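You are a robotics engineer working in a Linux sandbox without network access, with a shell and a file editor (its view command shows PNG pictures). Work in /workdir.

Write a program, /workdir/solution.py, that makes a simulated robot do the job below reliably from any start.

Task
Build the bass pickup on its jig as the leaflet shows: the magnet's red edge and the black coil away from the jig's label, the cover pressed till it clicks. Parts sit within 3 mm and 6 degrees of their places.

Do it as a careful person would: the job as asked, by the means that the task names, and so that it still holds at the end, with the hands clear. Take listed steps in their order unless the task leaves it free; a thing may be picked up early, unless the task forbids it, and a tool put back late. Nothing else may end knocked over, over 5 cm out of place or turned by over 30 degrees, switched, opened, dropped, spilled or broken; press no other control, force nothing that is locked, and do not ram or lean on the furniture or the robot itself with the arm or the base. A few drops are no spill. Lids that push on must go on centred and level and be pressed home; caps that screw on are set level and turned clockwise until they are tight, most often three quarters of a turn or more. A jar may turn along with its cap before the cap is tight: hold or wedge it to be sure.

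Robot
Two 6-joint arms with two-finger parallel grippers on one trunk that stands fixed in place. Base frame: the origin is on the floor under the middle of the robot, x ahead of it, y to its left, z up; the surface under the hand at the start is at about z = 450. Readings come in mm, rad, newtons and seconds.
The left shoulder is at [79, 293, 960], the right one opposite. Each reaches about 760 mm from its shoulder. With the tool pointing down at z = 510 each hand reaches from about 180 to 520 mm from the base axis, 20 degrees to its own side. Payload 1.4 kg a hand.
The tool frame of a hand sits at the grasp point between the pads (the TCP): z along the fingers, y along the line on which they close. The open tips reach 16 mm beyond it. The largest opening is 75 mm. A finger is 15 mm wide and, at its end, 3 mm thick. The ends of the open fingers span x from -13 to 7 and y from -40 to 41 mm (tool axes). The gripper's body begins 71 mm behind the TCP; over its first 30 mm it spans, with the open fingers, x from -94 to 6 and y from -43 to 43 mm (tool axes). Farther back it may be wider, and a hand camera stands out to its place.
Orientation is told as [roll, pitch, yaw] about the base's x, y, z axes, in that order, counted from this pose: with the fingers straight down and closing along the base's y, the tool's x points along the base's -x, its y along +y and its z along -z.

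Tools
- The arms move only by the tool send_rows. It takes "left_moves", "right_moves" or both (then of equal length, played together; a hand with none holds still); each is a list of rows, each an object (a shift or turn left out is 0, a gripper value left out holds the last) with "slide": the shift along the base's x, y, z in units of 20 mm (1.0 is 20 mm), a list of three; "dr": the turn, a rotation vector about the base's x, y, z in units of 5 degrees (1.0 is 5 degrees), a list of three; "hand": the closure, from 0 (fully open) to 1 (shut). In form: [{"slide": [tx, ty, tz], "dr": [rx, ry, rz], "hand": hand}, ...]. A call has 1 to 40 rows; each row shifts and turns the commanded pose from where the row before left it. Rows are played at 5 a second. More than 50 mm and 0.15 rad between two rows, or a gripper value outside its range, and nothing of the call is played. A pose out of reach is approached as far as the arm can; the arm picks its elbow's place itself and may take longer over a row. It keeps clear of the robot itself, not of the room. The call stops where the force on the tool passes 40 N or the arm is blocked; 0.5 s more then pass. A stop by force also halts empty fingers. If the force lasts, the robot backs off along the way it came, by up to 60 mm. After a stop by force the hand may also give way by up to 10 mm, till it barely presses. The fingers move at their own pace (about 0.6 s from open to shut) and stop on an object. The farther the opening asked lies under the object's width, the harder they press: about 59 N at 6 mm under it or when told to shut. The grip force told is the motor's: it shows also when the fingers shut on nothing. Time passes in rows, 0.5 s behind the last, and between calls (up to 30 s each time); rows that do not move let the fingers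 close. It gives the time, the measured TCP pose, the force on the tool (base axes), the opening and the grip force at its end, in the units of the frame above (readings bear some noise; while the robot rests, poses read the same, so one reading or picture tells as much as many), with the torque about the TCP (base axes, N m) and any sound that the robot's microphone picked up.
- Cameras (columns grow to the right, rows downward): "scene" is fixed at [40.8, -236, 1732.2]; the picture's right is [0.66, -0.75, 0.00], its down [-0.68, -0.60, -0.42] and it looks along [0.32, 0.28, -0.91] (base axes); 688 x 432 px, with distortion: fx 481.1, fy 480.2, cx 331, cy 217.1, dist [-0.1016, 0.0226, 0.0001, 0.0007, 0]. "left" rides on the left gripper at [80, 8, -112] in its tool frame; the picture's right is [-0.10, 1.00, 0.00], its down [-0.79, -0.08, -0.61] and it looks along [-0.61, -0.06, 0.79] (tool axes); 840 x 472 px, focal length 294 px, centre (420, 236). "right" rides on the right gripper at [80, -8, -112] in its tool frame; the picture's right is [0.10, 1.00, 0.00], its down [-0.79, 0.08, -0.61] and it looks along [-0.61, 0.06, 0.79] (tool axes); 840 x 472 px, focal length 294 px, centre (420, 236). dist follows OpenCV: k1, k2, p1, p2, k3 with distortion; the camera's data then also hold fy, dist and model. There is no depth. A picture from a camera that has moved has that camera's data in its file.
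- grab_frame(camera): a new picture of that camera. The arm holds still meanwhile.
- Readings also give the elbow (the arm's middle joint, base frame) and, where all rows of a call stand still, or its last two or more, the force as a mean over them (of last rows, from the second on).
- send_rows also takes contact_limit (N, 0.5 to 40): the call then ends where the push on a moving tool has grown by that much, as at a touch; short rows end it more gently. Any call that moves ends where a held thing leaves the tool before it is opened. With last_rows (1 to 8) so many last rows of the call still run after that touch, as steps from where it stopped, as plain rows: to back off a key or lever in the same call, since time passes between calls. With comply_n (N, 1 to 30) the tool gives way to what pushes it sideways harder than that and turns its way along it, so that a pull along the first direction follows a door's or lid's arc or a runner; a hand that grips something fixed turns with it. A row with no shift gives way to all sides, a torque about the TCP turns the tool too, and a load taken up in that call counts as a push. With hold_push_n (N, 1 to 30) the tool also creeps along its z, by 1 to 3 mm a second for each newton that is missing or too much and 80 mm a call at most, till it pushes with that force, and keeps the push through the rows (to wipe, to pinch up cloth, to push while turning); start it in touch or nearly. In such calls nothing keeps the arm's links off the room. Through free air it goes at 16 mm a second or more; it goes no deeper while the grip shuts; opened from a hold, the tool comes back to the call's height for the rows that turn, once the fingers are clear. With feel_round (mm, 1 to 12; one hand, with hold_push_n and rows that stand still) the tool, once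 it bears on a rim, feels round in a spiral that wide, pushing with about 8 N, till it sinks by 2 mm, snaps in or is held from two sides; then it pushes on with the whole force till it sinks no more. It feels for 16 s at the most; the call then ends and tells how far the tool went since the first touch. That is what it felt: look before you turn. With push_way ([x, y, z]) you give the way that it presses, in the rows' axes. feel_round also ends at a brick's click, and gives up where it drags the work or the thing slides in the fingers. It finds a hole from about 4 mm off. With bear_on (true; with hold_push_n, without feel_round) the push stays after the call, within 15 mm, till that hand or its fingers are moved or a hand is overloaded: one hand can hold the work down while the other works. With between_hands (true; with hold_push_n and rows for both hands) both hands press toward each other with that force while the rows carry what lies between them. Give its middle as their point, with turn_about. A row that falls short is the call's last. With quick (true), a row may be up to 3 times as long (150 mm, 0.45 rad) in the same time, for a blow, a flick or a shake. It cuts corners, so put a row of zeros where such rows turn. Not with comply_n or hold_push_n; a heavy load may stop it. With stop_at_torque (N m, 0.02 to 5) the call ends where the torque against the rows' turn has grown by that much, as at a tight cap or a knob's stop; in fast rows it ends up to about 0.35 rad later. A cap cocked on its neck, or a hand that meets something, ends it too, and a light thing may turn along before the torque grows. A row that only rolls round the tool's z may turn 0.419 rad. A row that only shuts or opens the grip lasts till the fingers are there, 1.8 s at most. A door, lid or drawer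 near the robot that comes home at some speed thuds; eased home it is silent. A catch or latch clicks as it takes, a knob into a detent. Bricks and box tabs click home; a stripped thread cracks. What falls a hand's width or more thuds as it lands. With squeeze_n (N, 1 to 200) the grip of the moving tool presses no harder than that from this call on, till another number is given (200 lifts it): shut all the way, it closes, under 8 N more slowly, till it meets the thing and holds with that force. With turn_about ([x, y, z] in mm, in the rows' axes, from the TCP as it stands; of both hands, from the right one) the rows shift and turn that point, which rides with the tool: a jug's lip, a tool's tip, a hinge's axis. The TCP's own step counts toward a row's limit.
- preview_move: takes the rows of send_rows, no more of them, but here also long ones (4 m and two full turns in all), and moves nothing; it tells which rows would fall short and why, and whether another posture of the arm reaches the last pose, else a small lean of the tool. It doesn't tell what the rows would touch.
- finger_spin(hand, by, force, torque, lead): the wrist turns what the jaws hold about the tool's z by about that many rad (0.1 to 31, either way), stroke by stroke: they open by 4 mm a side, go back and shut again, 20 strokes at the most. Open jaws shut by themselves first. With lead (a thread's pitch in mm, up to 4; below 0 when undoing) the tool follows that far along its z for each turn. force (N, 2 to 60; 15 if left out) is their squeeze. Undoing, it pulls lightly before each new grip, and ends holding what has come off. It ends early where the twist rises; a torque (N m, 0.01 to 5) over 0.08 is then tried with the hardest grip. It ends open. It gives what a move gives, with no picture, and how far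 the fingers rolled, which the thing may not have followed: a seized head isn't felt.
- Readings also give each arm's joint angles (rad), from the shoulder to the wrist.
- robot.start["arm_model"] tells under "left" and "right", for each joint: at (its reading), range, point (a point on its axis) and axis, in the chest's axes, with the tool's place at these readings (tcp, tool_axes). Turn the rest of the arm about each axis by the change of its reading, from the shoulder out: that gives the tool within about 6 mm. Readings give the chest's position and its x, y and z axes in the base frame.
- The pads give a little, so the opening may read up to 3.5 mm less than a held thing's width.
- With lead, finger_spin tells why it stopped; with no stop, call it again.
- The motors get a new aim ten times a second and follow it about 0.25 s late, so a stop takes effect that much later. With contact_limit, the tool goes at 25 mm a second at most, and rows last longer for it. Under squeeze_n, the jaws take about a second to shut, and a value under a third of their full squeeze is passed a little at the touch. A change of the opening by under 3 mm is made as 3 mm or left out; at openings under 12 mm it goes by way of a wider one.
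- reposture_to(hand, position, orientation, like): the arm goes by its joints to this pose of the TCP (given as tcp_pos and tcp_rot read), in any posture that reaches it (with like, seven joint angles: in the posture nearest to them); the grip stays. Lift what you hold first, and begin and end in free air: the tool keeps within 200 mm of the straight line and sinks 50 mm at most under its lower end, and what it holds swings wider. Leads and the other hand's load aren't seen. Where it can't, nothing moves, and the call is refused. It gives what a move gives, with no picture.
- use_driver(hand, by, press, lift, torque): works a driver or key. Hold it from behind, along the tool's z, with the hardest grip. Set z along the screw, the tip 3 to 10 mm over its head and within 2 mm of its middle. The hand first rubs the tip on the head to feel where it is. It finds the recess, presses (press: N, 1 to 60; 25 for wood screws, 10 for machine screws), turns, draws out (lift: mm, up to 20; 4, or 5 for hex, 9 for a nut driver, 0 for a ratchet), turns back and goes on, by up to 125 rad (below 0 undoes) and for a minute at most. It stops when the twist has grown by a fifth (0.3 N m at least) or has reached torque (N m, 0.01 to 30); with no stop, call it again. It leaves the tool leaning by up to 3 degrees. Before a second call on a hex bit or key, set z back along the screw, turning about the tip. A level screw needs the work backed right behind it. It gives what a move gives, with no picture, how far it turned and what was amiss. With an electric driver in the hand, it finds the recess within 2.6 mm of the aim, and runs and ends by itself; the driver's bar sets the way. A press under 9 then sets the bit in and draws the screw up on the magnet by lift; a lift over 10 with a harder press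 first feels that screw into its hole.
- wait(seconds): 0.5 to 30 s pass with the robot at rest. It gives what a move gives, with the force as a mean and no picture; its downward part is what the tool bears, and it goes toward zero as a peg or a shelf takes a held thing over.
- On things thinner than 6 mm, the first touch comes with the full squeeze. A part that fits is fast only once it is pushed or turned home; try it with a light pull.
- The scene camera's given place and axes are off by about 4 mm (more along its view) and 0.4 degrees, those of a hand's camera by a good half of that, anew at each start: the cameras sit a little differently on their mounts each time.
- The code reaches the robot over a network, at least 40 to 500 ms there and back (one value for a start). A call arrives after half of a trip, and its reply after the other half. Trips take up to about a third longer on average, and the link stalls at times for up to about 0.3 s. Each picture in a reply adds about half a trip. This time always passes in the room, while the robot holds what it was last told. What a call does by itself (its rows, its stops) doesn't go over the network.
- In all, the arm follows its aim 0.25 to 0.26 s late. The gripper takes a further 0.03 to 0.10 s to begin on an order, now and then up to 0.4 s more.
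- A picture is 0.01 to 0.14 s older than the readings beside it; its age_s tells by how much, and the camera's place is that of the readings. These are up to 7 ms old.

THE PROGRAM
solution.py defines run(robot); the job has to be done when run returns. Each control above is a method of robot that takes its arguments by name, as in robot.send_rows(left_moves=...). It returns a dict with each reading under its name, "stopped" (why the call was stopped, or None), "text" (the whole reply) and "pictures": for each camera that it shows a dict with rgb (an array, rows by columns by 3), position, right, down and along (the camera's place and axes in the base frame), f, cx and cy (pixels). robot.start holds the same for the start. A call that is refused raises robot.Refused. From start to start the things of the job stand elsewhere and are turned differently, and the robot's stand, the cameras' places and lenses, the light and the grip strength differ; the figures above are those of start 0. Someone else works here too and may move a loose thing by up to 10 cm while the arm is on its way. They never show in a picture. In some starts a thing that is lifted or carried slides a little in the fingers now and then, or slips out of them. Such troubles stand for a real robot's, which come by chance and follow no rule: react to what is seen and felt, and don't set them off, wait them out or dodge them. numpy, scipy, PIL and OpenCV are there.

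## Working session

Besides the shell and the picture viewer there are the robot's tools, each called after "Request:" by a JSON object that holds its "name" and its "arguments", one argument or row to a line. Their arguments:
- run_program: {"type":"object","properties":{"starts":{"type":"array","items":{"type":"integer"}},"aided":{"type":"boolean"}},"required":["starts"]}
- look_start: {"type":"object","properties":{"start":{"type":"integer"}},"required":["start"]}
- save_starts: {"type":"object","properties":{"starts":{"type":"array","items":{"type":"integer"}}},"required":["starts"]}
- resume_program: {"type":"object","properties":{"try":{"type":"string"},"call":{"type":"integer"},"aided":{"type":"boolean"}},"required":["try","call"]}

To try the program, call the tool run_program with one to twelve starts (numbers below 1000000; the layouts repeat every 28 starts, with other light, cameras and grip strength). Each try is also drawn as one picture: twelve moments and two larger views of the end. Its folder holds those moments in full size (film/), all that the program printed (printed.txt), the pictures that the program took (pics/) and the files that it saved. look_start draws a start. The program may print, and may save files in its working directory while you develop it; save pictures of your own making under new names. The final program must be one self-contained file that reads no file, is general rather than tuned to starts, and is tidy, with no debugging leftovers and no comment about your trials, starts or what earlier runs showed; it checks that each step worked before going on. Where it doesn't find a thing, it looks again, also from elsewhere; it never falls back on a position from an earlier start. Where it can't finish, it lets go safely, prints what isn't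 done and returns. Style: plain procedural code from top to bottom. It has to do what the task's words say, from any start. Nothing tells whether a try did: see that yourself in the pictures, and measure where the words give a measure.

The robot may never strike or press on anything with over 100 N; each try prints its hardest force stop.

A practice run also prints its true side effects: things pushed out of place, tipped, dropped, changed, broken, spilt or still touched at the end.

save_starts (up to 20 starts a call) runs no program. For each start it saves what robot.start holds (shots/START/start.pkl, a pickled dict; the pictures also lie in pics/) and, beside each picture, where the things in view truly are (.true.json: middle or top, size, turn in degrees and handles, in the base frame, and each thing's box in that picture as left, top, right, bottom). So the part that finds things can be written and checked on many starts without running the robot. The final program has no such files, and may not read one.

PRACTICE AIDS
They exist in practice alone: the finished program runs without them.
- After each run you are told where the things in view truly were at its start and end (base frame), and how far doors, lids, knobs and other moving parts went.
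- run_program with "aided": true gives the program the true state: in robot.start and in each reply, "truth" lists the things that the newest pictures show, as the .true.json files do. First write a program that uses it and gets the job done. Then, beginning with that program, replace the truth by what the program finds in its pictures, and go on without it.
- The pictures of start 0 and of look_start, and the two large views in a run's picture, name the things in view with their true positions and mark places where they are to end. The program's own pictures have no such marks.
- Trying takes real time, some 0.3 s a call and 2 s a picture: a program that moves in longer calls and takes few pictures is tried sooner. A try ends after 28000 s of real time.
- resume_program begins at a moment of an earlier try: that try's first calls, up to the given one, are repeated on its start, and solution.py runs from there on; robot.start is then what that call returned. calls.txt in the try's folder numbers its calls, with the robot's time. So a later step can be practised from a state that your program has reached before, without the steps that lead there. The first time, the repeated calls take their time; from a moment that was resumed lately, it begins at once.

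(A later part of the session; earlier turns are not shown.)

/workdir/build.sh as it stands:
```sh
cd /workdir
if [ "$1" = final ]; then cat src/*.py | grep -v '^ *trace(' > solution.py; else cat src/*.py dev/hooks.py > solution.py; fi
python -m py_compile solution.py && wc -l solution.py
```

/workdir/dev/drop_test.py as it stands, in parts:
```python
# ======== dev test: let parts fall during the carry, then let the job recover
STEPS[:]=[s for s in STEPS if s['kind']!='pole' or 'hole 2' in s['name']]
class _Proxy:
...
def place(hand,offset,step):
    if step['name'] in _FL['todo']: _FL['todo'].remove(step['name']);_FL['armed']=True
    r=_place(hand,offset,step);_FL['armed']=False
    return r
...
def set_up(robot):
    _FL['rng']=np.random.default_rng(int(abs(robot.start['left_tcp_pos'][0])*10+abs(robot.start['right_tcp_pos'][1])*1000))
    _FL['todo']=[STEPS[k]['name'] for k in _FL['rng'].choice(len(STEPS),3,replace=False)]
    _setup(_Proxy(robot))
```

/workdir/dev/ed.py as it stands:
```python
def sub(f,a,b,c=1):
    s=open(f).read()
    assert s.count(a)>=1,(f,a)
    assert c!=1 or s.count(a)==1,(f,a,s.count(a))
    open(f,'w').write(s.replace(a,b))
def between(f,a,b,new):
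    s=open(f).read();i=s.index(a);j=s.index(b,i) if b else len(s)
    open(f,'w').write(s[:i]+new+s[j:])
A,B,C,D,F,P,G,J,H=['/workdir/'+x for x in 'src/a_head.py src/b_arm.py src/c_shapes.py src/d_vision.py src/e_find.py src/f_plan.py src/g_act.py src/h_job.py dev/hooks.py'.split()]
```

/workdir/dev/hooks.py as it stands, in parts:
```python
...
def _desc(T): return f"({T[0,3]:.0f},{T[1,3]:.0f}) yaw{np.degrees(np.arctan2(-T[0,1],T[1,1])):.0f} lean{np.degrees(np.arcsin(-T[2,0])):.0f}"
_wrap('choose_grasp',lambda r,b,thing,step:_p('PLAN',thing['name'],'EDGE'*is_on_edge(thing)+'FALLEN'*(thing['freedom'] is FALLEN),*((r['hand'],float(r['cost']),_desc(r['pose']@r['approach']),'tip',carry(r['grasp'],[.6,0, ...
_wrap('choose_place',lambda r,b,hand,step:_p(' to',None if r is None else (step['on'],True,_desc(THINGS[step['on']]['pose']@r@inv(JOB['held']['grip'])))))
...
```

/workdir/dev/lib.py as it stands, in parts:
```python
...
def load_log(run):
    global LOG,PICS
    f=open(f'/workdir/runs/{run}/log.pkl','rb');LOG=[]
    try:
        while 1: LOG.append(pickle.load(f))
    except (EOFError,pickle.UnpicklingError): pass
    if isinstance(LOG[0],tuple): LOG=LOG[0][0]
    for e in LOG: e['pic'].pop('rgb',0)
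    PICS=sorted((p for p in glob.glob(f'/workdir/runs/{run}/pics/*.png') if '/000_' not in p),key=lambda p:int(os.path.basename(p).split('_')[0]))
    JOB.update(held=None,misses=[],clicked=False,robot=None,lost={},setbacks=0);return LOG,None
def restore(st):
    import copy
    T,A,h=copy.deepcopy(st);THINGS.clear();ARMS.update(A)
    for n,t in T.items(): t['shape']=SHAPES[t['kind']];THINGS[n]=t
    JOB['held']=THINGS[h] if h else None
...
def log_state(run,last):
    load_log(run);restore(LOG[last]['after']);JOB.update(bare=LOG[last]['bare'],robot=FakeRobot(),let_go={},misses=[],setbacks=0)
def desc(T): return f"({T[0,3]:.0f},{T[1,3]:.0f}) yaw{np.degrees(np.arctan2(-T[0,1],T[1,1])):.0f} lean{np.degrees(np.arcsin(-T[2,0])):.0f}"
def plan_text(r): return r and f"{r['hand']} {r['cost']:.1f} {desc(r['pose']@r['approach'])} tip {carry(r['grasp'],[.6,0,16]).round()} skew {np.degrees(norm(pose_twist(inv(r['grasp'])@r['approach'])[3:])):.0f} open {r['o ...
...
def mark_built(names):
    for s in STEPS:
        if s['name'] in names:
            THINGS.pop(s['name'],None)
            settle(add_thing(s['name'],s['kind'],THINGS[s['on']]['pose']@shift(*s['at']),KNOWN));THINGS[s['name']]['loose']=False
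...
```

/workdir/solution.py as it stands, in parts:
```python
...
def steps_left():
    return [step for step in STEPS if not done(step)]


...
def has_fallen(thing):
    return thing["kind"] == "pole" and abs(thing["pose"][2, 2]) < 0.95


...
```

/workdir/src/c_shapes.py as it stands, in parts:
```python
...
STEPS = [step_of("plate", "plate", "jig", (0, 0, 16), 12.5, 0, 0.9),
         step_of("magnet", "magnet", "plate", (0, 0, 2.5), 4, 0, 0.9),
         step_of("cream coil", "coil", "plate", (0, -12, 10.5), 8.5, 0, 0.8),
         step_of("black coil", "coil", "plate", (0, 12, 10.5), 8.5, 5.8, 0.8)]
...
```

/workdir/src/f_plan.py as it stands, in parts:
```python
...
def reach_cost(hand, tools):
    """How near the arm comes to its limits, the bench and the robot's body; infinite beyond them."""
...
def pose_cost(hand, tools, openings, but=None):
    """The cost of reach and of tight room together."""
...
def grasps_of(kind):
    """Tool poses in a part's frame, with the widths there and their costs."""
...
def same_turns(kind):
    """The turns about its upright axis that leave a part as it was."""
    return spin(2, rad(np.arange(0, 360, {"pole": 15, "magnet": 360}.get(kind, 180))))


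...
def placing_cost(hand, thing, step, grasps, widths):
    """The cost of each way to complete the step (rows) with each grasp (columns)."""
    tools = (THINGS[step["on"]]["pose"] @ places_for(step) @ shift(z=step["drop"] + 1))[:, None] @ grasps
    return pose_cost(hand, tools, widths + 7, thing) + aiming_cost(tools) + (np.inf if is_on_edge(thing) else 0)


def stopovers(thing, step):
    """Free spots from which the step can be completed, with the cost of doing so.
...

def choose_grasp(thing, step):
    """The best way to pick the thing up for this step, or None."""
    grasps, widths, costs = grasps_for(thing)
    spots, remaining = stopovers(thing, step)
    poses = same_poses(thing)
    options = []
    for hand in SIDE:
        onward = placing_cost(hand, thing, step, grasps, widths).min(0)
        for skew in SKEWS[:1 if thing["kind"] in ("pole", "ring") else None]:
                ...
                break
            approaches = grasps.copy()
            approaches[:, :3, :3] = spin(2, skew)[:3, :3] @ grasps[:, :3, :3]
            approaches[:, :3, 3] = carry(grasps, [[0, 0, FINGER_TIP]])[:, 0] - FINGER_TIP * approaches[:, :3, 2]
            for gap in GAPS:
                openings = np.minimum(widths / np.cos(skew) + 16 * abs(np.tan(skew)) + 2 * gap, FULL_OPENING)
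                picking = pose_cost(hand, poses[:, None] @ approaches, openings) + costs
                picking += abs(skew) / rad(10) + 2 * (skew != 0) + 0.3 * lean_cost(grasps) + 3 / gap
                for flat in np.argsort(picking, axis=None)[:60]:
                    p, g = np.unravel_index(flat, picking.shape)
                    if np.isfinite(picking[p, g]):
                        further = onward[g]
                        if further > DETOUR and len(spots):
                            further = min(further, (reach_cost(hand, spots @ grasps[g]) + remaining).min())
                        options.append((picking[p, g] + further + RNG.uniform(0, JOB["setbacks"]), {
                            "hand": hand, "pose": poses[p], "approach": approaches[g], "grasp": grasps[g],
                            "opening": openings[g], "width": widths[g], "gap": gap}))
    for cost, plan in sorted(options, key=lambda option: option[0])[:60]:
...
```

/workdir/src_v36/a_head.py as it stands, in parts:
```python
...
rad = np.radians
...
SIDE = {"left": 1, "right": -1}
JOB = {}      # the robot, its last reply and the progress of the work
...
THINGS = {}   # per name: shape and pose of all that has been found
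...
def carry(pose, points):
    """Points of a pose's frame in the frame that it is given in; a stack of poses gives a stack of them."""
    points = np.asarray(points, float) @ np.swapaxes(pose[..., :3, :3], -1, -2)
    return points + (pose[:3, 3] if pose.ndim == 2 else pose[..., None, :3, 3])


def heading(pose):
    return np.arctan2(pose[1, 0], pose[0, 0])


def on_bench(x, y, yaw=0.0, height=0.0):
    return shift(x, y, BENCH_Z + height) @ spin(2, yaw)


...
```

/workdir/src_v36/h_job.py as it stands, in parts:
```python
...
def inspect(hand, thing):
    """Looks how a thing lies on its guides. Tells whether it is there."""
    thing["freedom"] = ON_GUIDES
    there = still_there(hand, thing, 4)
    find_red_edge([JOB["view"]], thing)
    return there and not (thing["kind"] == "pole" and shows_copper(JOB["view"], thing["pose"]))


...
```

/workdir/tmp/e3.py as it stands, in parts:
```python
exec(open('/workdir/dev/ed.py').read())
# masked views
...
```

```bash
cd /workdir; awk '$1>=1234 && $1<=1900' runs/038_start12/out.txt | cut -c1-170 | grep -v "look#" | head -50; echo; awk '$1>=1402 && $1<=2040' runs/038_start7/out.txt | cut -c1-170 | grep -v -E "look#|dip|draw" | head -40;  grep -B12 -A2 "enter False" runs/038_start7/out.txt | head -60 | cut -c1-200
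```

```text
 1234 SURVEY#187 True rest:0.74 cover:0.79 ring:0.81 pole 1:0.52 pole 2:0.47 pole 3:0.46 pole 4:0.44 pole 5:0.42 pole 6:0.33^ pole 7:0.26^
 1234  built plate:0.85 magnet:0.00 coil:0.75 coil:0.78 pole:0.64
 1270 PLAN pole 1  left 1.21 (507,310) yaw60 lean0 tip [ 0.  0. 14.] skew 0.00 open 28
 1294  pick True open 7.90 off [ 0.4  0.   0.5  0.  -0.5  0. ]
 1294  to ('cream coil', True, '(465,65) yaw-121 lean-1')
 1324   dip True 3.72 [-1.11  1.25 -8.66] [-3.2, 3.0, -1.1]
 1326   enter True [-0.1  0.3 12.4 -0.1  0.6  0. ] [2.0, -1.8, 0.0]
 1332  place True
 1332  SEATED pole in hole 2 of the cream coil True [-0.   0.1 -0.2 -0.4  0.2 -0. ]
 1332 PLAN cover  left 2.14 (345,-76) yaw-90 lean10 tip [10.  0.  8.] skew 0.00 open 74
 1357  pick True open 55.50 off [ 1.3  0.   0.9 -0.   0.2  0. ]
 1357  to ('plate', True, '(477,67) yaw-91 lean10')
 1375   dip True 3.09 [-2.05  2.69 -5.95] [2.8, -1.3, 0.9]
 1389   dip True 3.62 [-1.9   1.59 -5.48] [-1.8, 0.9, -0.9]
 1393   enter True [ 1.1  0.4  8.4  0.4 -0.   0.1] [-1.9, 0.2, 3.4]
 1399  place True
 1399  SEATED cover False [ 0.3 -0.3  1.4  0.4  0.   0.1]
 1434   dip False 10.00 [-2.81  2.5  -7.65] [0.8, -1.0, 1.9]
 1445   >> heard: snap
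 1449   press True [-0.43 -0.23 -1.04] (478,56) yaw-31 lean10 4N:0.1 7N:0.2 11N:0.2 14N:0.2 17N:0.1 19N:-0.2 22N:-0.7 24N:-2.2 1N:-1.1
 1454  SEATED cover True [ 0.5  0.2  0.7  0.4 -0.2  0.2]
 1463 PLAN ring  right 9.44 (578,-32) yaw87 lean50 tip [-10.  33.   6.] skew 0.00 open 26
 1492   dip True 4.92 [-4.74 -0.5  -6.79] [0.0, -0.2, -0.2]
 1502  pick True open 7.20 off [-0.2  0.  -1.5  0.  -0.1  0. ]
 1502  to None
 1526  SETDOWN True 26 [345. 300. 740.] (312,279) yaw90 lean50
 1540 PLAN ring  left 7.52 (378,307) yaw-90 lean-10 tip [ 10. -33.   3.] skew 0.00 open 26
 1566  pick True open 7.20 off [ 0.   0.  -0.7 -0.  -0.1 -0. ]
 1566  to None
 1586  SETDOWN True 20 [345. 300. 740.] (378,307) yaw-90 lean-10
 1586 PLAN ring  left 7.52 (378,307) yaw-90 lean-10 tip [ 10. -33.   3.] skew 0.00 open 26
 1610  pick True open 7.20 off [ 0.5  0.   0.7  0.   0.2 -0. ]
 1610  to None
 1630  SETDOWN True 20 [345. 300. 740.] (378,306) yaw-90 lean-10
 1630 PLAN ring  left 7.52 (378,307) yaw-90 lean-10 tip [ 10. -33.   3.] skew 0.00 open 26
 1654   dip True -0.46 [ 2.62 -0.53  2.85] [0.2, -1.3, 0.2]
 1661   dip True 0.62 [-2.68  1.07 -2.89] [-1.3, -0.4, 0.2]
 1669  pick True open 7.20 off [-0.   0.  -1.5  0.  -0.  -0. ]
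 1669  to None
 1689  SETDOWN True 20 [345. 300. 740.] (378,307) yaw-90 lean-10
 1829 SURVEY#264 True rest:0.74 ring:0.84 pole 1:0.48 pole 2:0.47 pole 3:0.45 pole 4:0.43 pole 5:0.35^ pole 6:0.23^
 1829  built plate:0.76 magnet:0.00 coil:0.00 coil:0.00 pole:0.67 pole:0.72 cover:0.79
 1866 PLAN ring  left 7.60 (375,292) yaw90 lean0 tip [-10. -33.   2.] skew 0.00 open 26
 1892  pick True open 7.20 off [ 0.2  0.   0.9  0.  -0.2  0. ]
 1892  to None

 1402 SURVEY#221 True rest:0.83 ring:0.83 cover:0.76^ pole 1:0.53 pole 2:0.50 pole 3:0.46 pole 4:0.46 pole 5:0.44 pole 6:0.41^
 1402  built plate:0.82 magnet:0.00 coil:0.78 coil:0.80 pole:0.63 pole:0.49
 1402 PLAN cover  right 2.98 (442,-63) yaw63 lean39 tip [-10.   0.   8.] skew 0.00 open 68
 1456  pick True open 55.40 off [-0.   0.  -0.4  0.  -0.   0. ]
 1456  to ('plate', True, '(472,12) yaw92 lean15')
 1481   enter True [-0.2  0.9  8.1  0.2  0.1  0.1] [1.0, 1.8, 2.5]
 1487  place True
 1487  SEATED cover False [ 0.  -0.3  1.6  0.1  0.3  0.2]
 1535   >> heard: snap
 1538   press True [-0.48  0.11 -0.87] (473,25) yaw-43 lean10 6N:-0.1 10N:-0.8 12N:-1.2 15N:-1.7 17N:-2.2 20N:-2.9 22N:-5.1 25N:-5.2 2N:-0.9
 1543  SEATED cover True [ 0.2  0.4  0.9  0.3 -0.1  0.1]
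 1543 PLAN ring  left 6.94 (556,46) yaw-88 lean30 tip [10. 33.  8.] skew 0.00 open 26
 1557  pick False open 26.80 off 
 1694 SURVEY#263 True rest:0.83 ring:0.81 pole 1:0.52 pole 2:0.51 pole 3:0.50 pole 4:0.46 pole 5:0.45 pole 6:0.41^
 1694  built plate:0.84 magnet:0.00 coil:0.00 coil:0.00 pole:0.70 pole:0.73 cover:0.81
 1730 PLAN ring  left 7.47 (556,46) yaw-88 lean30 tip [10. 33.  8.] skew 0.00 open 20
 1769  pick True open 7.00 off [-0.2  0.  -1.   0.  -0.2  0. ]
 1769  to ('cover', True, '(438,42) yaw-88 lean30')
 1769 DROPPED ring 3 17
 1775   !!CUT dropped
 1777  place False
 1777  LOST ring 0.00 [554.46  20.64 798.27] 2
 1910 SURVEY#298 True rest:0.83 ring:0.78 pole 1:0.55 pole 2:0.54 pole 3:0.52 pole 4:0.51 pole 5:0.44 pole 6:0.39^
 1910  built plate:0.74 magnet:0.00 coil:0.00 coil:0.00 pole:0.68 pole:0.70 cover:0.80
 1946 PLAN ring  left 5.39 (545,63) yaw-91 lean25 tip [22. 33.  8.] skew 0.00 open 20
 1989  pick True open 7.00 off [-0.6  0.  -0.4  0.  -0.2  0. ]
 1989  to ('cover', True, '(438,53) yaw-88 lean25')
 2031   enter True [ 0.8 -0.3 18.5  0.3  0.3  0.4] [-0.9, 0.0, 1.3]
 2036  place True
 2036  SEATED ring False [ 0.2 -0.2  4.7  1.8 -3.8 -0.1]
  338   look#52 dtool [-0.1 -0.1 -0.3] score 0.62 moved [-0.1 -0.4 -0.   0.   0.   0.2] | 0 miss 1.3 high 0.8 tilt 0.3
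  342   look#53 dtool [ 0.1 -0.3 -0. ] score 0.65 moved [-0.2  0.1 -0.   0.   0.   0. ] | 0 miss 1.3 high 1.3 tilt 0.2
  344   look#54 dtool [0.  0.1 0.2] score 0.68 moved [ 0.1  0.  -0.   0.   0.  -0. ] | 1 miss 0.3 high 1.5 tilt 0.3
  352   dip True 0.51 [-0.96  0.16 -2.38] [-2.2, -0.3, 1.2]
  352   look#55 dtool [-0.  -0.1  0.1] score 0.70 moved [-0.1 -0.1 -0.   0.   0.  -0. ] | 2 miss 0.6 high -0.9 tilt 0.3
  359  pick True open 22.10 off [-0.3  0.  -0.9  0.   0.1  0. ]
  359   look#56 dtool [-0.1  1.   0.5] held 0.60 [ 0.4  0.   0.8  0.1 -0.3  0.2]
  359  to ('plate', True, '(461,-2) yaw92 lean30')
  366   look#57 dtool [ 0.4 -0.6  0.2] held 0.66 [ 0.4  0.   0.8  0.1 -0.3  0.3]
  370   look#58 dtool [-0.6  0.5  0.2] held 0.65 [ 0.4  0.   0.8  0.1 -0.3  0.2] | 0 miss 2.2 high -2.4 tilt 0.2
  372   look#59 dtool [ 1.  -0.8 -0.6] held 0.66 [ 0.4  0.   0.8  0.1 -0.2  0.2] | 1 miss 0.7 high -2.2 tilt 0.5
  386   dip False 3.30 [-0.8   0.52 -1.61] [-0.6, -0.8, -0.3]
  386   enter False [ 0.3  0.3  8.7 -0.   0.4 -0.1] [-0.6, -0.8, -0.3]
  389   look#60 dtool [-0.2  0.4  0.4] held 0.62 [ 0.4  0.   0.8  0.1 -0.3  0.2]
  392   look#61 dtool [ 0.4 -0.5 -0.6] held 0.65 [ 0.4  0.   0.8  0.  -0.3  0.2] | 0 miss 1.4 high -0.8 tilt 0.3
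  395   look#62 dtool [-0.1 -0.2 -0.2] held 0.67 [ 0.4  0.   0.8  0.  -0.3  0.2] | 1 miss 0.7 high -1.2 tilt 0.6
  409   dip False 4.29 [ 0.54 -1.27 -2.4 ] [-2.2, -0.7, 0.1]
  409   enter False [-1.4 -1.6  8.9 -0.3  0.3 -0.2] [-2.2, -0.7, 0.1]
  412   look#63 dtool [-0.6  0.9  0.9] held 0.63 [ 0.4  0.   0.8  0.  -0.4  0.1]
  415   look#64 dtool [-0.2  0.1  0.1] held 0.64 [ 0.4  0.   0.8  0.  -0.4  0.1] | 0 miss 1.6 high 0.9 tilt 0.3
  418   look#65 dtool [-0.4  0.3  0.1] held 0.64 [ 0.4  0.   0.8  0.  -0.4  0.1] | 1 miss 0.4 high 0.5 tilt 0.6
  434   dip False 6.03 [-1.84 -0.18 -4.87] [0.5, 0.9, 0.4]
  434   enter False [ 0.4  0.7  8.2  0.   0.4 -0. ] [0.5, 0.9, 0.4]
  437   look#66 dtool [ 0.1 -0.1 -0.1] held 0.63 [ 0.4  0.   0.9  0.  -0.5  0.1]
  441   look#67 dtool [ 1.1 -0.9 -0.9] held 0.65 [ 0.5  0.   0.8 -0.  -0.5  0.1] | 0 miss 2.4 high -2.7 tilt 0.5
  454   dip True -1.75 [1.33 1.1  4.3 ] [1.5, 0.0, 0.3]
  454   look#68 dtool [ 0.2 -0.1 -0.1] held 0.63 [ 0.5  0.   0.9 -0.  -0.5  0.1] | 1 miss 2.3 high 1.5 tilt 0.1
  456   look#69 dtool [ 0.3 -0.2  0.1] held 0.63 [ 0.4  0.   0.9 -0.  -0.5  0.1] | 2 miss 0.8 high 2.3 tilt 0.8
  474   dip False 7.84 [-0.77 -2.74 -6.57] [-0.1, 0.8, 0.9]
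  474   enter False [-1.1 -1.7  8.3 -0.  -0.  -0.1] [-0.1, 0.8, 0.9]
  477   look#70 dtool [-0.9  1.4  0.9] held 0.63 [ 0.5  0.   0.9 -0.  -0.6  0.1]
  480   look#71 dtool [-0.1 -0.4 -0.2] held 0.67 [ 0.5  0.   0.9 -0.  -0.6  0.1] | 0 miss 1.2 high -0.6 tilt 0.4
  482   look#72 dtool [-0.4  0.5  0.2] held 0.67 [ 0.5  0.   0.9 -0.  -0.6  0. ] | 1 miss 0.7 high -0.9 tilt 0.6
  498   dip False 4.58 [-1.05 -0.02 -3.16] [-0.3, -0.6, 0.1]
  498   enter False [-0.1 -0.   8.4 -0.2  0.4  0.1] [-0.3, -0.6, 0.1]
  501   look#73 dtool [-0.1 -0.2  0.1] held 0.64 [ 0.5  0.   0.9 -0.1 -0.6  0. ]
  504   look#74 dtool [ 0.2 -0.4 -0. ] held 0.63 [ 0.5  0.   0.9 -0.1 -0.7  0. ] | 0 miss 1.5 high 2.6 tilt 0.6
  507   look#75 dtool [ 0.6 -0.4 -0.5] held 0.64 [ 0.5  0.   0.9 -0.1 -0.6  0. ] | 1 miss 0.4 high 3.0 tilt 0.8
  516   dip True 2.00 [-0.38 -0.89 -2.2 ] [-2.3, -0.8, -1.4]
  516   look#76 dtool [-0.5  0.4  0.3] held 0.66 [ 0.5  0.   0.9 -0.1 -0.7  0. ] | 2 miss 0.3 high 0.8 tilt 0.5
  532   dip False 6.28 [-1.27 -0.75 -5.25] [-1.8, -1.1, 0.2]
  532   enter False [-0.1 -0.3  8.   0.2 -0.1 -0. ] [-1.8, -1.1, 0.2]
  535  place False
  542   look#77 dtool [-0.4  0.6 -0.5] held 0.71 [ 0.5  0.   0.9 -0.1 -0.8  0. ]
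--
  776 PLAN black coil  right 6.51 (607,-195) yaw60 lean25 tip [-20.   0.   9.] skew 0.00 open 35
  813   look#119 dtool [ 1.2  0.3 -0.8] score 0.73 moved [ 0.1 -0.7 -0.  -0.  -0.   0.2]
  819   look#120 dtool [-0.5 -0.3 -0.8] score 0.73 moved [ 0.2 -0.4 -0.  -0.  -0.  -0. ] | 0 miss 1.2 high -0.2 tilt 0.2
  823   look#121 dtool [-0.4  0.2  0.3] score 0.71 moved [ 0.1  0.1 -0.  -0.  -0.  -0. ] | 0 miss 1.6 high 0.3 tilt 0.3
  825   look#122 dtool [ 0.3 -0.3  0.3] score 0.71 moved [ 0.1  0.4 -0.  -0.  -0.   0. ] | 1 miss 0.3 high -0.0 tilt 0.1
  832  pick True open 21.80 off [ 0.2  0.  -0.1  0.  -0.   0. ]
  832   look#123 dtool [0.5 0.9 0.5] held 0.72 [-0.1  0.   0.   0.  -0.   0.1]
  832  to ('plate', True, '(484,0) yaw92 lean25')
  839   look#124 dtool [-0.4  0.4  0.3] held 0.63 [-0.1 -0.   0.   0.1 -0.   0.1]
  843   look#125 dtool [ 0.4 -0.3 -0.4] held 0.63 [-0.1 -0.   0.   0.1  0.1  0.1] | 0 miss 1.3 high -0.8 tilt 0.2
  845   look#126 dtool [ 0.1 -0.3  0.2] held 0.63 [-0.1 -0.  -0.   0.1  0.1  0.1] | 1 miss 0.7 high -0.9 tilt 0.4
  860   dip False 4.65 [-0.66  0.12 -6.35] [0.1, -0.4, 0.9]
  860   enter False [ 0.8  0.2  5.3 -0.   0.2  0.1] [0.1, -0.4, 0.9]
  864   look#127 dtool [-0.1 -0.  -0.1] held 0.65 [-0.1 -0.   0.   0.1 -0.1  0.1]
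  867   look#128 dtool [-0.1  0.3  0.1] held 0.63 [-0.1 -0.   0.   0.1 -0.   0.1] | 0 miss 1.3 high -0.6 tilt 0.2
```

```bash
cd /workdir; awk '$1>=1866' runs/038_start12/out.txt | cut -c1-170 | grep -v "look#" | head -20; grep -n "PLAN ring" -B2 runs/038_start12/out.txt | cut -c1-100 | head -8; cat > tmp/t12.py <<'EOF'
exec(open('/workdir/dev/lib.py').read())
log_state('038_start12',187);bare=JOB['bare']
k=max(i for i,e in enumerate(LOG) if e['t']<1540)
restore(LOG[k]['after']);JOB['held']=None
within_reach=lambda *a:True
t=THINGS['ring'];step=STEPS[-1]
print(t['pose'][:3,3],np.degrees(heading(t['pose'])))
if len(sys.argv)<2: t['pose']=on_bench(345,300,0)
for turn in (0,180):
    t['pose']=on_bench(345,300,rad(turn))
    print(plan_text(choose_grasp(t,step)))
grasps,widths,costs=grasps_of('ring')
for hand in SIDE:
    placing=placing_cost(hand,t,step,grasps,widths).min(0)+costs
    for g in np.argsort(placing)[:10]:
        print(hand,placing[g].round(2),carry(grasps[g],[.6,0,16]).round(),desc(grasps[g]),[(reach_cost(hand,(t['pose']@tu@grasps[g])[None]).round(1),pose_cost(hand,(t['pose']@tu@grasps[g])[None],26.).round(1)) for tu in same_turns('ring')])
s,r=stopovers(t,step)
for i in np.argsort(r)[:6]: print(s[i][:2,3],np.degrees(heading(s[i])).round(),r[i])
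EOF
python tmp/t12.py
```

```text
 1866 PLAN ring  left 7.60 (375,292) yaw90 lean0 tip [-10. -33.   2.] skew 0.00 open 26
 1892  pick True open 7.20 off [ 0.2  0.   0.9  0.  -0.2  0. ]
 1892  to None
 1919  SETDOWN True 26 [345.   0. 740.] (312,9) yaw-90 lean-0
 1919 PLAN ring  left 2.52 (312,9) yaw-90 lean-0 tip [-10. -33.   6.] skew 0.00 open 26
 1942  pick True open 7.00 off [0.8 0.  0.7 0.  0.  0. ]
 1942  to ('cover', True, '(444,65) yaw-91 lean0')
 1961   dip True 1.70 [-1.17  0.9  -4.4 ] [-1.5, 1.4, -1.4]
 1973   dip True 4.01 [-1.64  1.32 -5.8 ] [-1.4, 0.6, -0.3]
 1976   draw [ 3.3  3.8 23.2 -4.4  3.2 -0.1] -> [-1.7 -0.5 24.2 -5.4  4.1 -0. ] [0.5, -0.3, -0.7]
 1989   dip False 2.72 [-0.17 -0.25 -2.73] [0.1, 0.3, -0.9]
 1999   dip True -0.80 [0.13 0.12 1.9 ] [3.7, -2.9, -0.4]
 2002   draw [-1.5 -0.5 23.4 -5.5  4.2 -0.1] -> [-1.3 -0.6 23.4 -5.5  4.3 -0.2] [2.1, -1.5, -0.6]
 2014   dip True 1.90 [ 0.13  0.25 -3.11] [1.6, -2.3, -0.3]
 2018   enter True [-0.9 -0.7 16.6  0.   0.6 -0. ] [0.1, -0.3, -0.2]
 2025  place True
 2025  SEATED ring True [ 0.2  0.2  0.6  0.1  0.1 -0.1]
196- 1454   look#211 dtool [-0.1  0.2 -0. ] score 0.79 moved [ 0.1  0.1 -1.2 -0.1  0.   0. ]
197- 1454  SEATED cover True [ 0.5  0.2  0.7  0.4 -0.2  0.2]
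198: 1463 PLAN ring  right 9.44 (578,-32) yaw87 lean50 tip [-10.  33.   6.] skew 0.00 open 26
--
208- 1513   look#218 dtool [-0.5 -0.2 -0.2] held 0.00 [-0.  0.  0.  0.  0.  0.]
209- 1526  SETDOWN True 26 [345. 300. 740.] (312,279) yaw90 lean50
210: 1540 PLAN ring  left 7.52 (378,307) yaw-90 lean-10 tip [ 10. -33.   3.] skew 0.00 open 26
--
[337.37 299.93 785.35] 90.49316643081544
left 2.4 (336,267) yaw-0 lean-0 tip [-10. -33.   6.] skew 0 open 26
left 2.4 (336,267) yaw-0 lean-0 tip [10. 33.  6.] skew 0 open 26
left 1.88 [-10. -33.   6.] (-9,-33) yaw-0 lean-0 [(array([inf]), array([inf])), (array([0.2]), array([0.2]))]
left 1.88 [10. 33.  6.] (9,33) yaw180 lean-0 [(array([0.2]), array([0.2])), (array([inf]), array([inf]))]
left 1.94 [-10. -33.   6.] (-8,-33) yaw-0 lean-5 [(array([inf]), array([inf])), (array([0.2]), array([0.2]))]
left 1.94 [10. 33.  6.] (8,33) yaw180 lean-5 [(array([0.2]), array([0.2])), (array([inf]), array([inf]))]
left 1.95 [-10. -33.   6.] (-11,-33) yaw-0 lean5 [(array([inf]), array([inf])), (array([0.2]), array([0.2]))]
left 1.95 [10. 33.  6.] (11,33) yaw180 lean5 [(array([0.2]), array([0.2])), (array([inf]), array([inf]))]
left 2.04 [  0. -33.   6.] (1,-33) yaw-0 lean-0 [(array([inf]), array([inf])), (array([0.2]), array([0.2]))]
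left 2.04 [ 0. 33.  6.] (-1,33) yaw180 lean-0 [(array([0.2]), array([0.2])), (array([inf]), array([inf]))]
left 2.1 [ 0. 33.  6.] (1,33) yaw180 lean5 [(array([0.2]), array([0.2])), (array([inf]), array([inf]))]
left 2.1 [  0. -33.   6.] (-1,-33) yaw-0 lean5 [(array([inf]), array([inf])), (array([0.2]), array([0.2]))]
right 2.87 [ 10. -33.   7.] (14,-33) yaw180 lean15 [(array([inf]), array([inf])), (array([inf]), array([inf]))]
right 2.87 [-10.  33.   7.] (-14,33) yaw-0 lean15 [(array([inf]), array([inf])), (array([inf]), array([inf]))]
right 2.9 [ 10. -33.   8.] (15,-33) yaw180 lean20 [(array([inf]), array([inf])), (array([inf]), array([inf]))]
right 2.9 [-10.  33.   8.] (-15,33) yaw-0 lean20 [(array([inf]), array([inf])), (array([inf]), array([inf]))]
right 3.07 [ 22. -33.   7.] (26,-33) yaw180 lean15 [(array([inf]), array([inf])), (array([inf]), array([inf]))]
right 3.07 [-22.  33.   7.] (-26,33) yaw-0 lean15 [(array([inf]), array([inf])), (array([inf]), array([inf]))]
right 3.11 [  0. -33.   8.] (5,-33) yaw180 lean20 [(array([inf]), array([inf])), (array([inf]), array([inf]))]
right 3.11 [ 0. 33.  8.] (-5,33) yaw-0 lean20 [(array([inf]), array([inf])), (array([inf]), array([inf]))]
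right 3.17 [ 10. -33.   8.] (16,-33) yaw180 lean25 [(array([inf]), array([inf])), (array([inf]), array([inf]))]
right 3.17 [-10.  33.   8.] (-16,33) yaw-0 lean25 [(array([inf]), array([inf])), (array([inf]), array([inf]))]
[345. 300.] -90.0 6.674022978514365
[345. 300.] 90.0 6.674022978514366
[370. 300.] 60.0 7.0894359169441135
[370. 300.] -120.0 7.0894359169441135
[320. 300.] 90.0 7.836809619320948
[320. 300.] -90.0 7.836809619320949
```

```bash
cd /workdir; sed -i 's/for turn in (0,180):/for turn in (90,):/' tmp/t12.py; python tmp/t12.py | head -12; python - <<'EOF'
exec(open('/workdir/dev/lib.py').read())
log_state('038_start12',187)
for n,t in THINGS.items(): print(n,t['pose'][:3,3].round(),np.degrees(heading(t['pose'])).round())
EOF
```

```text
[337.37 299.93 785.35] 90.49316643081544
left 7.5 (378,307) yaw-90 lean-10 tip [ 10. -33.   3.] skew 0 open 26
left 1.88 [-10. -33.   6.] (-9,-33) yaw-0 lean-0 [(array([0.3]), array([0.3])), (array([0.2]), array([0.2]))]
left 1.88 [10. 33.  6.] (9,33) yaw180 lean-0 [(array([0.2]), array([0.2])), (array([0.3]), array([0.3]))]
left 1.94 [-10. -33.   6.] (-8,-33) yaw-0 lean-5 [(array([0.2]), array([0.2])), (array([0.2]), array([0.2]))]
left 1.94 [10. 33.  6.] (8,33) yaw180 lean-5 [(array([0.2]), array([0.2])), (array([0.2]), array([0.2]))]
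left 1.95 [-10. -33.   6.] (-11,-33) yaw-0 lean5 [(array([0.3]), array([0.3])), (array([0.3]), array([0.3]))]
left 1.95 [10. 33.  6.] (11,33) yaw180 lean5 [(array([0.3]), array([0.3])), (array([0.3]), array([0.3]))]
left 2.04 [  0. -33.   6.] (1,-33) yaw-0 lean-0 [(array([0.2]), array([0.2])), (array([0.2]), array([0.2]))]
left 2.04 [ 0. 33.  6.] (-1,33) yaw180 lean-0 [(array([0.2]), array([0.2])), (array([0.2]), array([0.2]))]
left 2.1 [ 0. 33.  6.] (1,33) yaw180 lean5 [(array([0.2]), array([0.2])), (array([0.3]), array([0.3]))]
left 2.1 [  0. -33.   6.] (-1,-33) yaw-0 lean5 [(array([0.3]), array([0.3])), (array([0.2]), array([0.2]))]
jig [477.  55. 739.] -91.0
rack [506. 220. 740.] -1.0
rest [349. 148. 740.] 89.0
leaflet [695.  55. 740.] 2.0
plate [477.  55. 756.] -91.0
magnet [477.  56. 758.] -91.0
cream coil [465.  56. 767.] -91.0
black coil [488.  56. 766.] -91.0
pole in hole 2 of the black coil [489.  65. 759.] -91.0
cover [345. -88. 740.] 90.0
ring [611. -12. 740.] 87.0
pole 1 [507. 309. 740.] -0.0
pole 2 [430. 252. 744.] 0.0
pole 3 [577. 157. 740.] 0.0
pole 4 [580. 103. 740.] -0.0
pole 5 [465. 262. 740.] 0.0
pole 6 [494. 264. 745.] 151.0
pole 7 [559.   7. 743.] -103.0
```

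```bash
cd /workdir; cat > tmp/e4.py <<'EOF'
exec(open('/workdir/dev/ed.py').read())
sub(P,'''                for flat in np.argsort(picking, axis=None)[:60]:
''','''                easiest, directest = (np.argsort(total, axis=None) for total in (picking, picking + onward))
                for flat in np.union1d(easiest[:60], directest[:20]):
'''.replace('directest','most_direct'))
EOF
python tmp/e4.py; python tmp/t12.py | head -2; cat > tmp/plans.py <<'EOF'
exec(open('/workdir/dev/lib.py').read())
import inspect
within_reach=lambda *a:True
new=choose_grasp
exec(inspect.getsource(new).replace('most_direct[:20]','most_direct[:0]').replace('def choose_grasp','def old'))
for run in sys.argv[1:]:
    log_state(run,27);JOB['setbacks']=0
    for s in STEPS:
        if s['kind']!='pole' and s['name'] in THINGS:
            t=THINGS[s['name']];a,b=old(t,s),new(t,s)
            if a and abs(a['cost']-b['cost'])>0.05: print(run,s['name'],'|',plan_text(a),'->',plan_text(b),flush=True)
        if s['on'] not in THINGS: break
        mark_built([s['name']])
EOF
(timeout 280 python tmp/plans.py $(cd runs; ls -d 033_*) > tmp/p1.txt 2>&1 &); timeout 280 python tmp/plans.py $(cd runs; ls -d 034_*) > tmp/p2.txt 2>&1; cat tmp/p1.txt tmp/p2.txt
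```

```text
[337.37 299.93 785.35] 90.49316643081544
left 2.5 (312,309) yaw-90 lean-0 tip [10. 33.  6.] skew 0 open 26
033_start43 magnet | right 3.4 (224,-154) yaw-86 lean-10 tip [0. 0. 3.] skew 0 open 31 -> right 3.2 (224,-150) yaw-86 lean-10 tip [4. 0. 3.] skew 0 open 31
034_start61 ring | left 6.3 (550,43) yaw91 lean-30 tip [10. 33.  8.] skew 0 open 26 -> left 6.0 (550,53) yaw-89 lean25 tip [22. 33.  8.] skew 0 open 26
034_start63 ring | left 6.9 (555,46) yaw-88 lean30 tip [10. 33.  8.] skew 0 open 26 -> left 6.1 (555,56) yaw-88 lean25 tip [22. 33.  8.] skew 0 open 26
```

```bash
cd /workdir; python - <<'EOF'
s=open('dev/drop_test.py').read()
s=s.replace("STEPS[:]=[s for s in STEPS if s['kind']!='pole' or 'hole 2' in s['name']]","STEPS[:]=STEPS[:7]")
s=s.replace("[STEPS[k]['name'] for k in _FL['rng'].choice(len(STEPS),3,replace=False)]","[s['name'] for s in STEPS[4:]]")
s=s.replace("if step['name'] in _FL['todo']:","if step['name'] in _FL['todo'] and not JOB['held'].get('fell'):")
s+='''_parts=parts_for
def parts_for(step):
    p=_parts(step)
    if step['kind']=='pole':
        for t in p: t['fell']=t.get('fell') or has_fallen(t)
        p=sorted(p,key=lambda t:t['fell']==(step['name'] in _FL['todo']))
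    return p
_gf=grasps_for
def grasps_for(thing):
    g,w,c=_gf(thing)
    if has_fallen(thing) and 'grip' not in thing and len(steps_left())==2 and JOB['setbacks']<2: c=c+25*(np.arange(len(c))<21)+(w<20)*6*(_FL['rng'].random()<.5)
    return g,w,c
'''
open('dev/pole_test.py','w').write(s)
EOF
sed -i "s/'FALLEN'\*(thing\['freedom'\] is FALLEN)/'FALLEN'*int(has_fallen(thing))/" dev/hooks.py; sh build.sh && cat dev/pole_test.py >> solution.py && python -m py_compile solution.py; tail -42 solution.py
```

```text
2100 solution.py
    try: _run(robot)
    except (Exception,SystemExit): _OUT.append(_tb.format_exc())
    _flush()
    print('real',round(_tm.time()-t0),'cpu',round(_tm.process_time()),'MB',_rs.getrusage(0).ru_maxrss//1000,'seated',sum(map(done,STEPS)),'surveys',sum('SURVEY' in l for l in _OUT),'misses',sum('enter False' in l for l in _OUT),'lost',sum('LOST' in l for l in _OUT),_OUT[-1][-150:] if 'Traceback' in _OUT[-1] else '')


# ======== dev test: let parts fall during the carry, then let the job recover
STEPS[:]=STEPS[:7]
class _Proxy:
    def __init__(s,r): s.r=r
    def __getattr__(s,n): return getattr(s.r,n)
    def send_rows(s,**k):
        if not (_FL.get('armed') and JOB['held']): return s.r.send_rows(**k)
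        (key,rows),=k.items()
        if len(rows)<8 or lowest_point(JOB['held']['hand'],tool_pose(JOB['held']['hand']))<CARRY_Z-8: return s.r.send_rows(**k)
        _FL['armed']=False;i=int(_FL['rng'].integers(1,len(rows)-3))
        rows[i]['hand']=float(np.clip(1-(JOB['held']['width']+10)/75,0,1))
        s.r.send_rows(**{key:rows[:i+3]})
        _p('DROPPED',JOB['held']['name'],i,len(rows))
        return dict(s.r.send_rows(**{key:[{'hand':1.0}]*5}),stopped='dropped')
_place=place
def place(hand,offset,step):
    if step['name'] in _FL['todo'] and not JOB['held'].get('fell'): _FL['todo'].remove(step['name']);_FL['armed']=True
    r=_place(hand,offset,step);_FL['armed']=False
    return r
_setup=set_up
def set_up(robot):
    _FL['rng']=np.random.default_rng(int(abs(robot.start['left_tcp_pos'][0])*10+abs(robot.start['right_tcp_pos'][1])*1000))
    _FL['todo']=[s['name'] for s in STEPS[4:]]
    _setup(_Proxy(robot))
_parts=parts_for
def parts_for(step):
    p=_parts(step)
    if step['kind']=='pole':
        for t in p: t['fell']=t.get('fell') or has_fallen(t)
        p=sorted(p,key=lambda t:t['fell']==(step['name'] in _FL['todo']))
    return p
_gf=grasps_for
def grasps_for(thing):
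    g,w,c=_gf(thing)
    if has_fallen(thing) and 'grip' not in thing and len(steps_left())==2 and JOB['setbacks']<2: c=c+25*(np.arange(len(c))<21)+(w<20)*6*(_FL['rng'].random()<.5)
    return g,w,c
```

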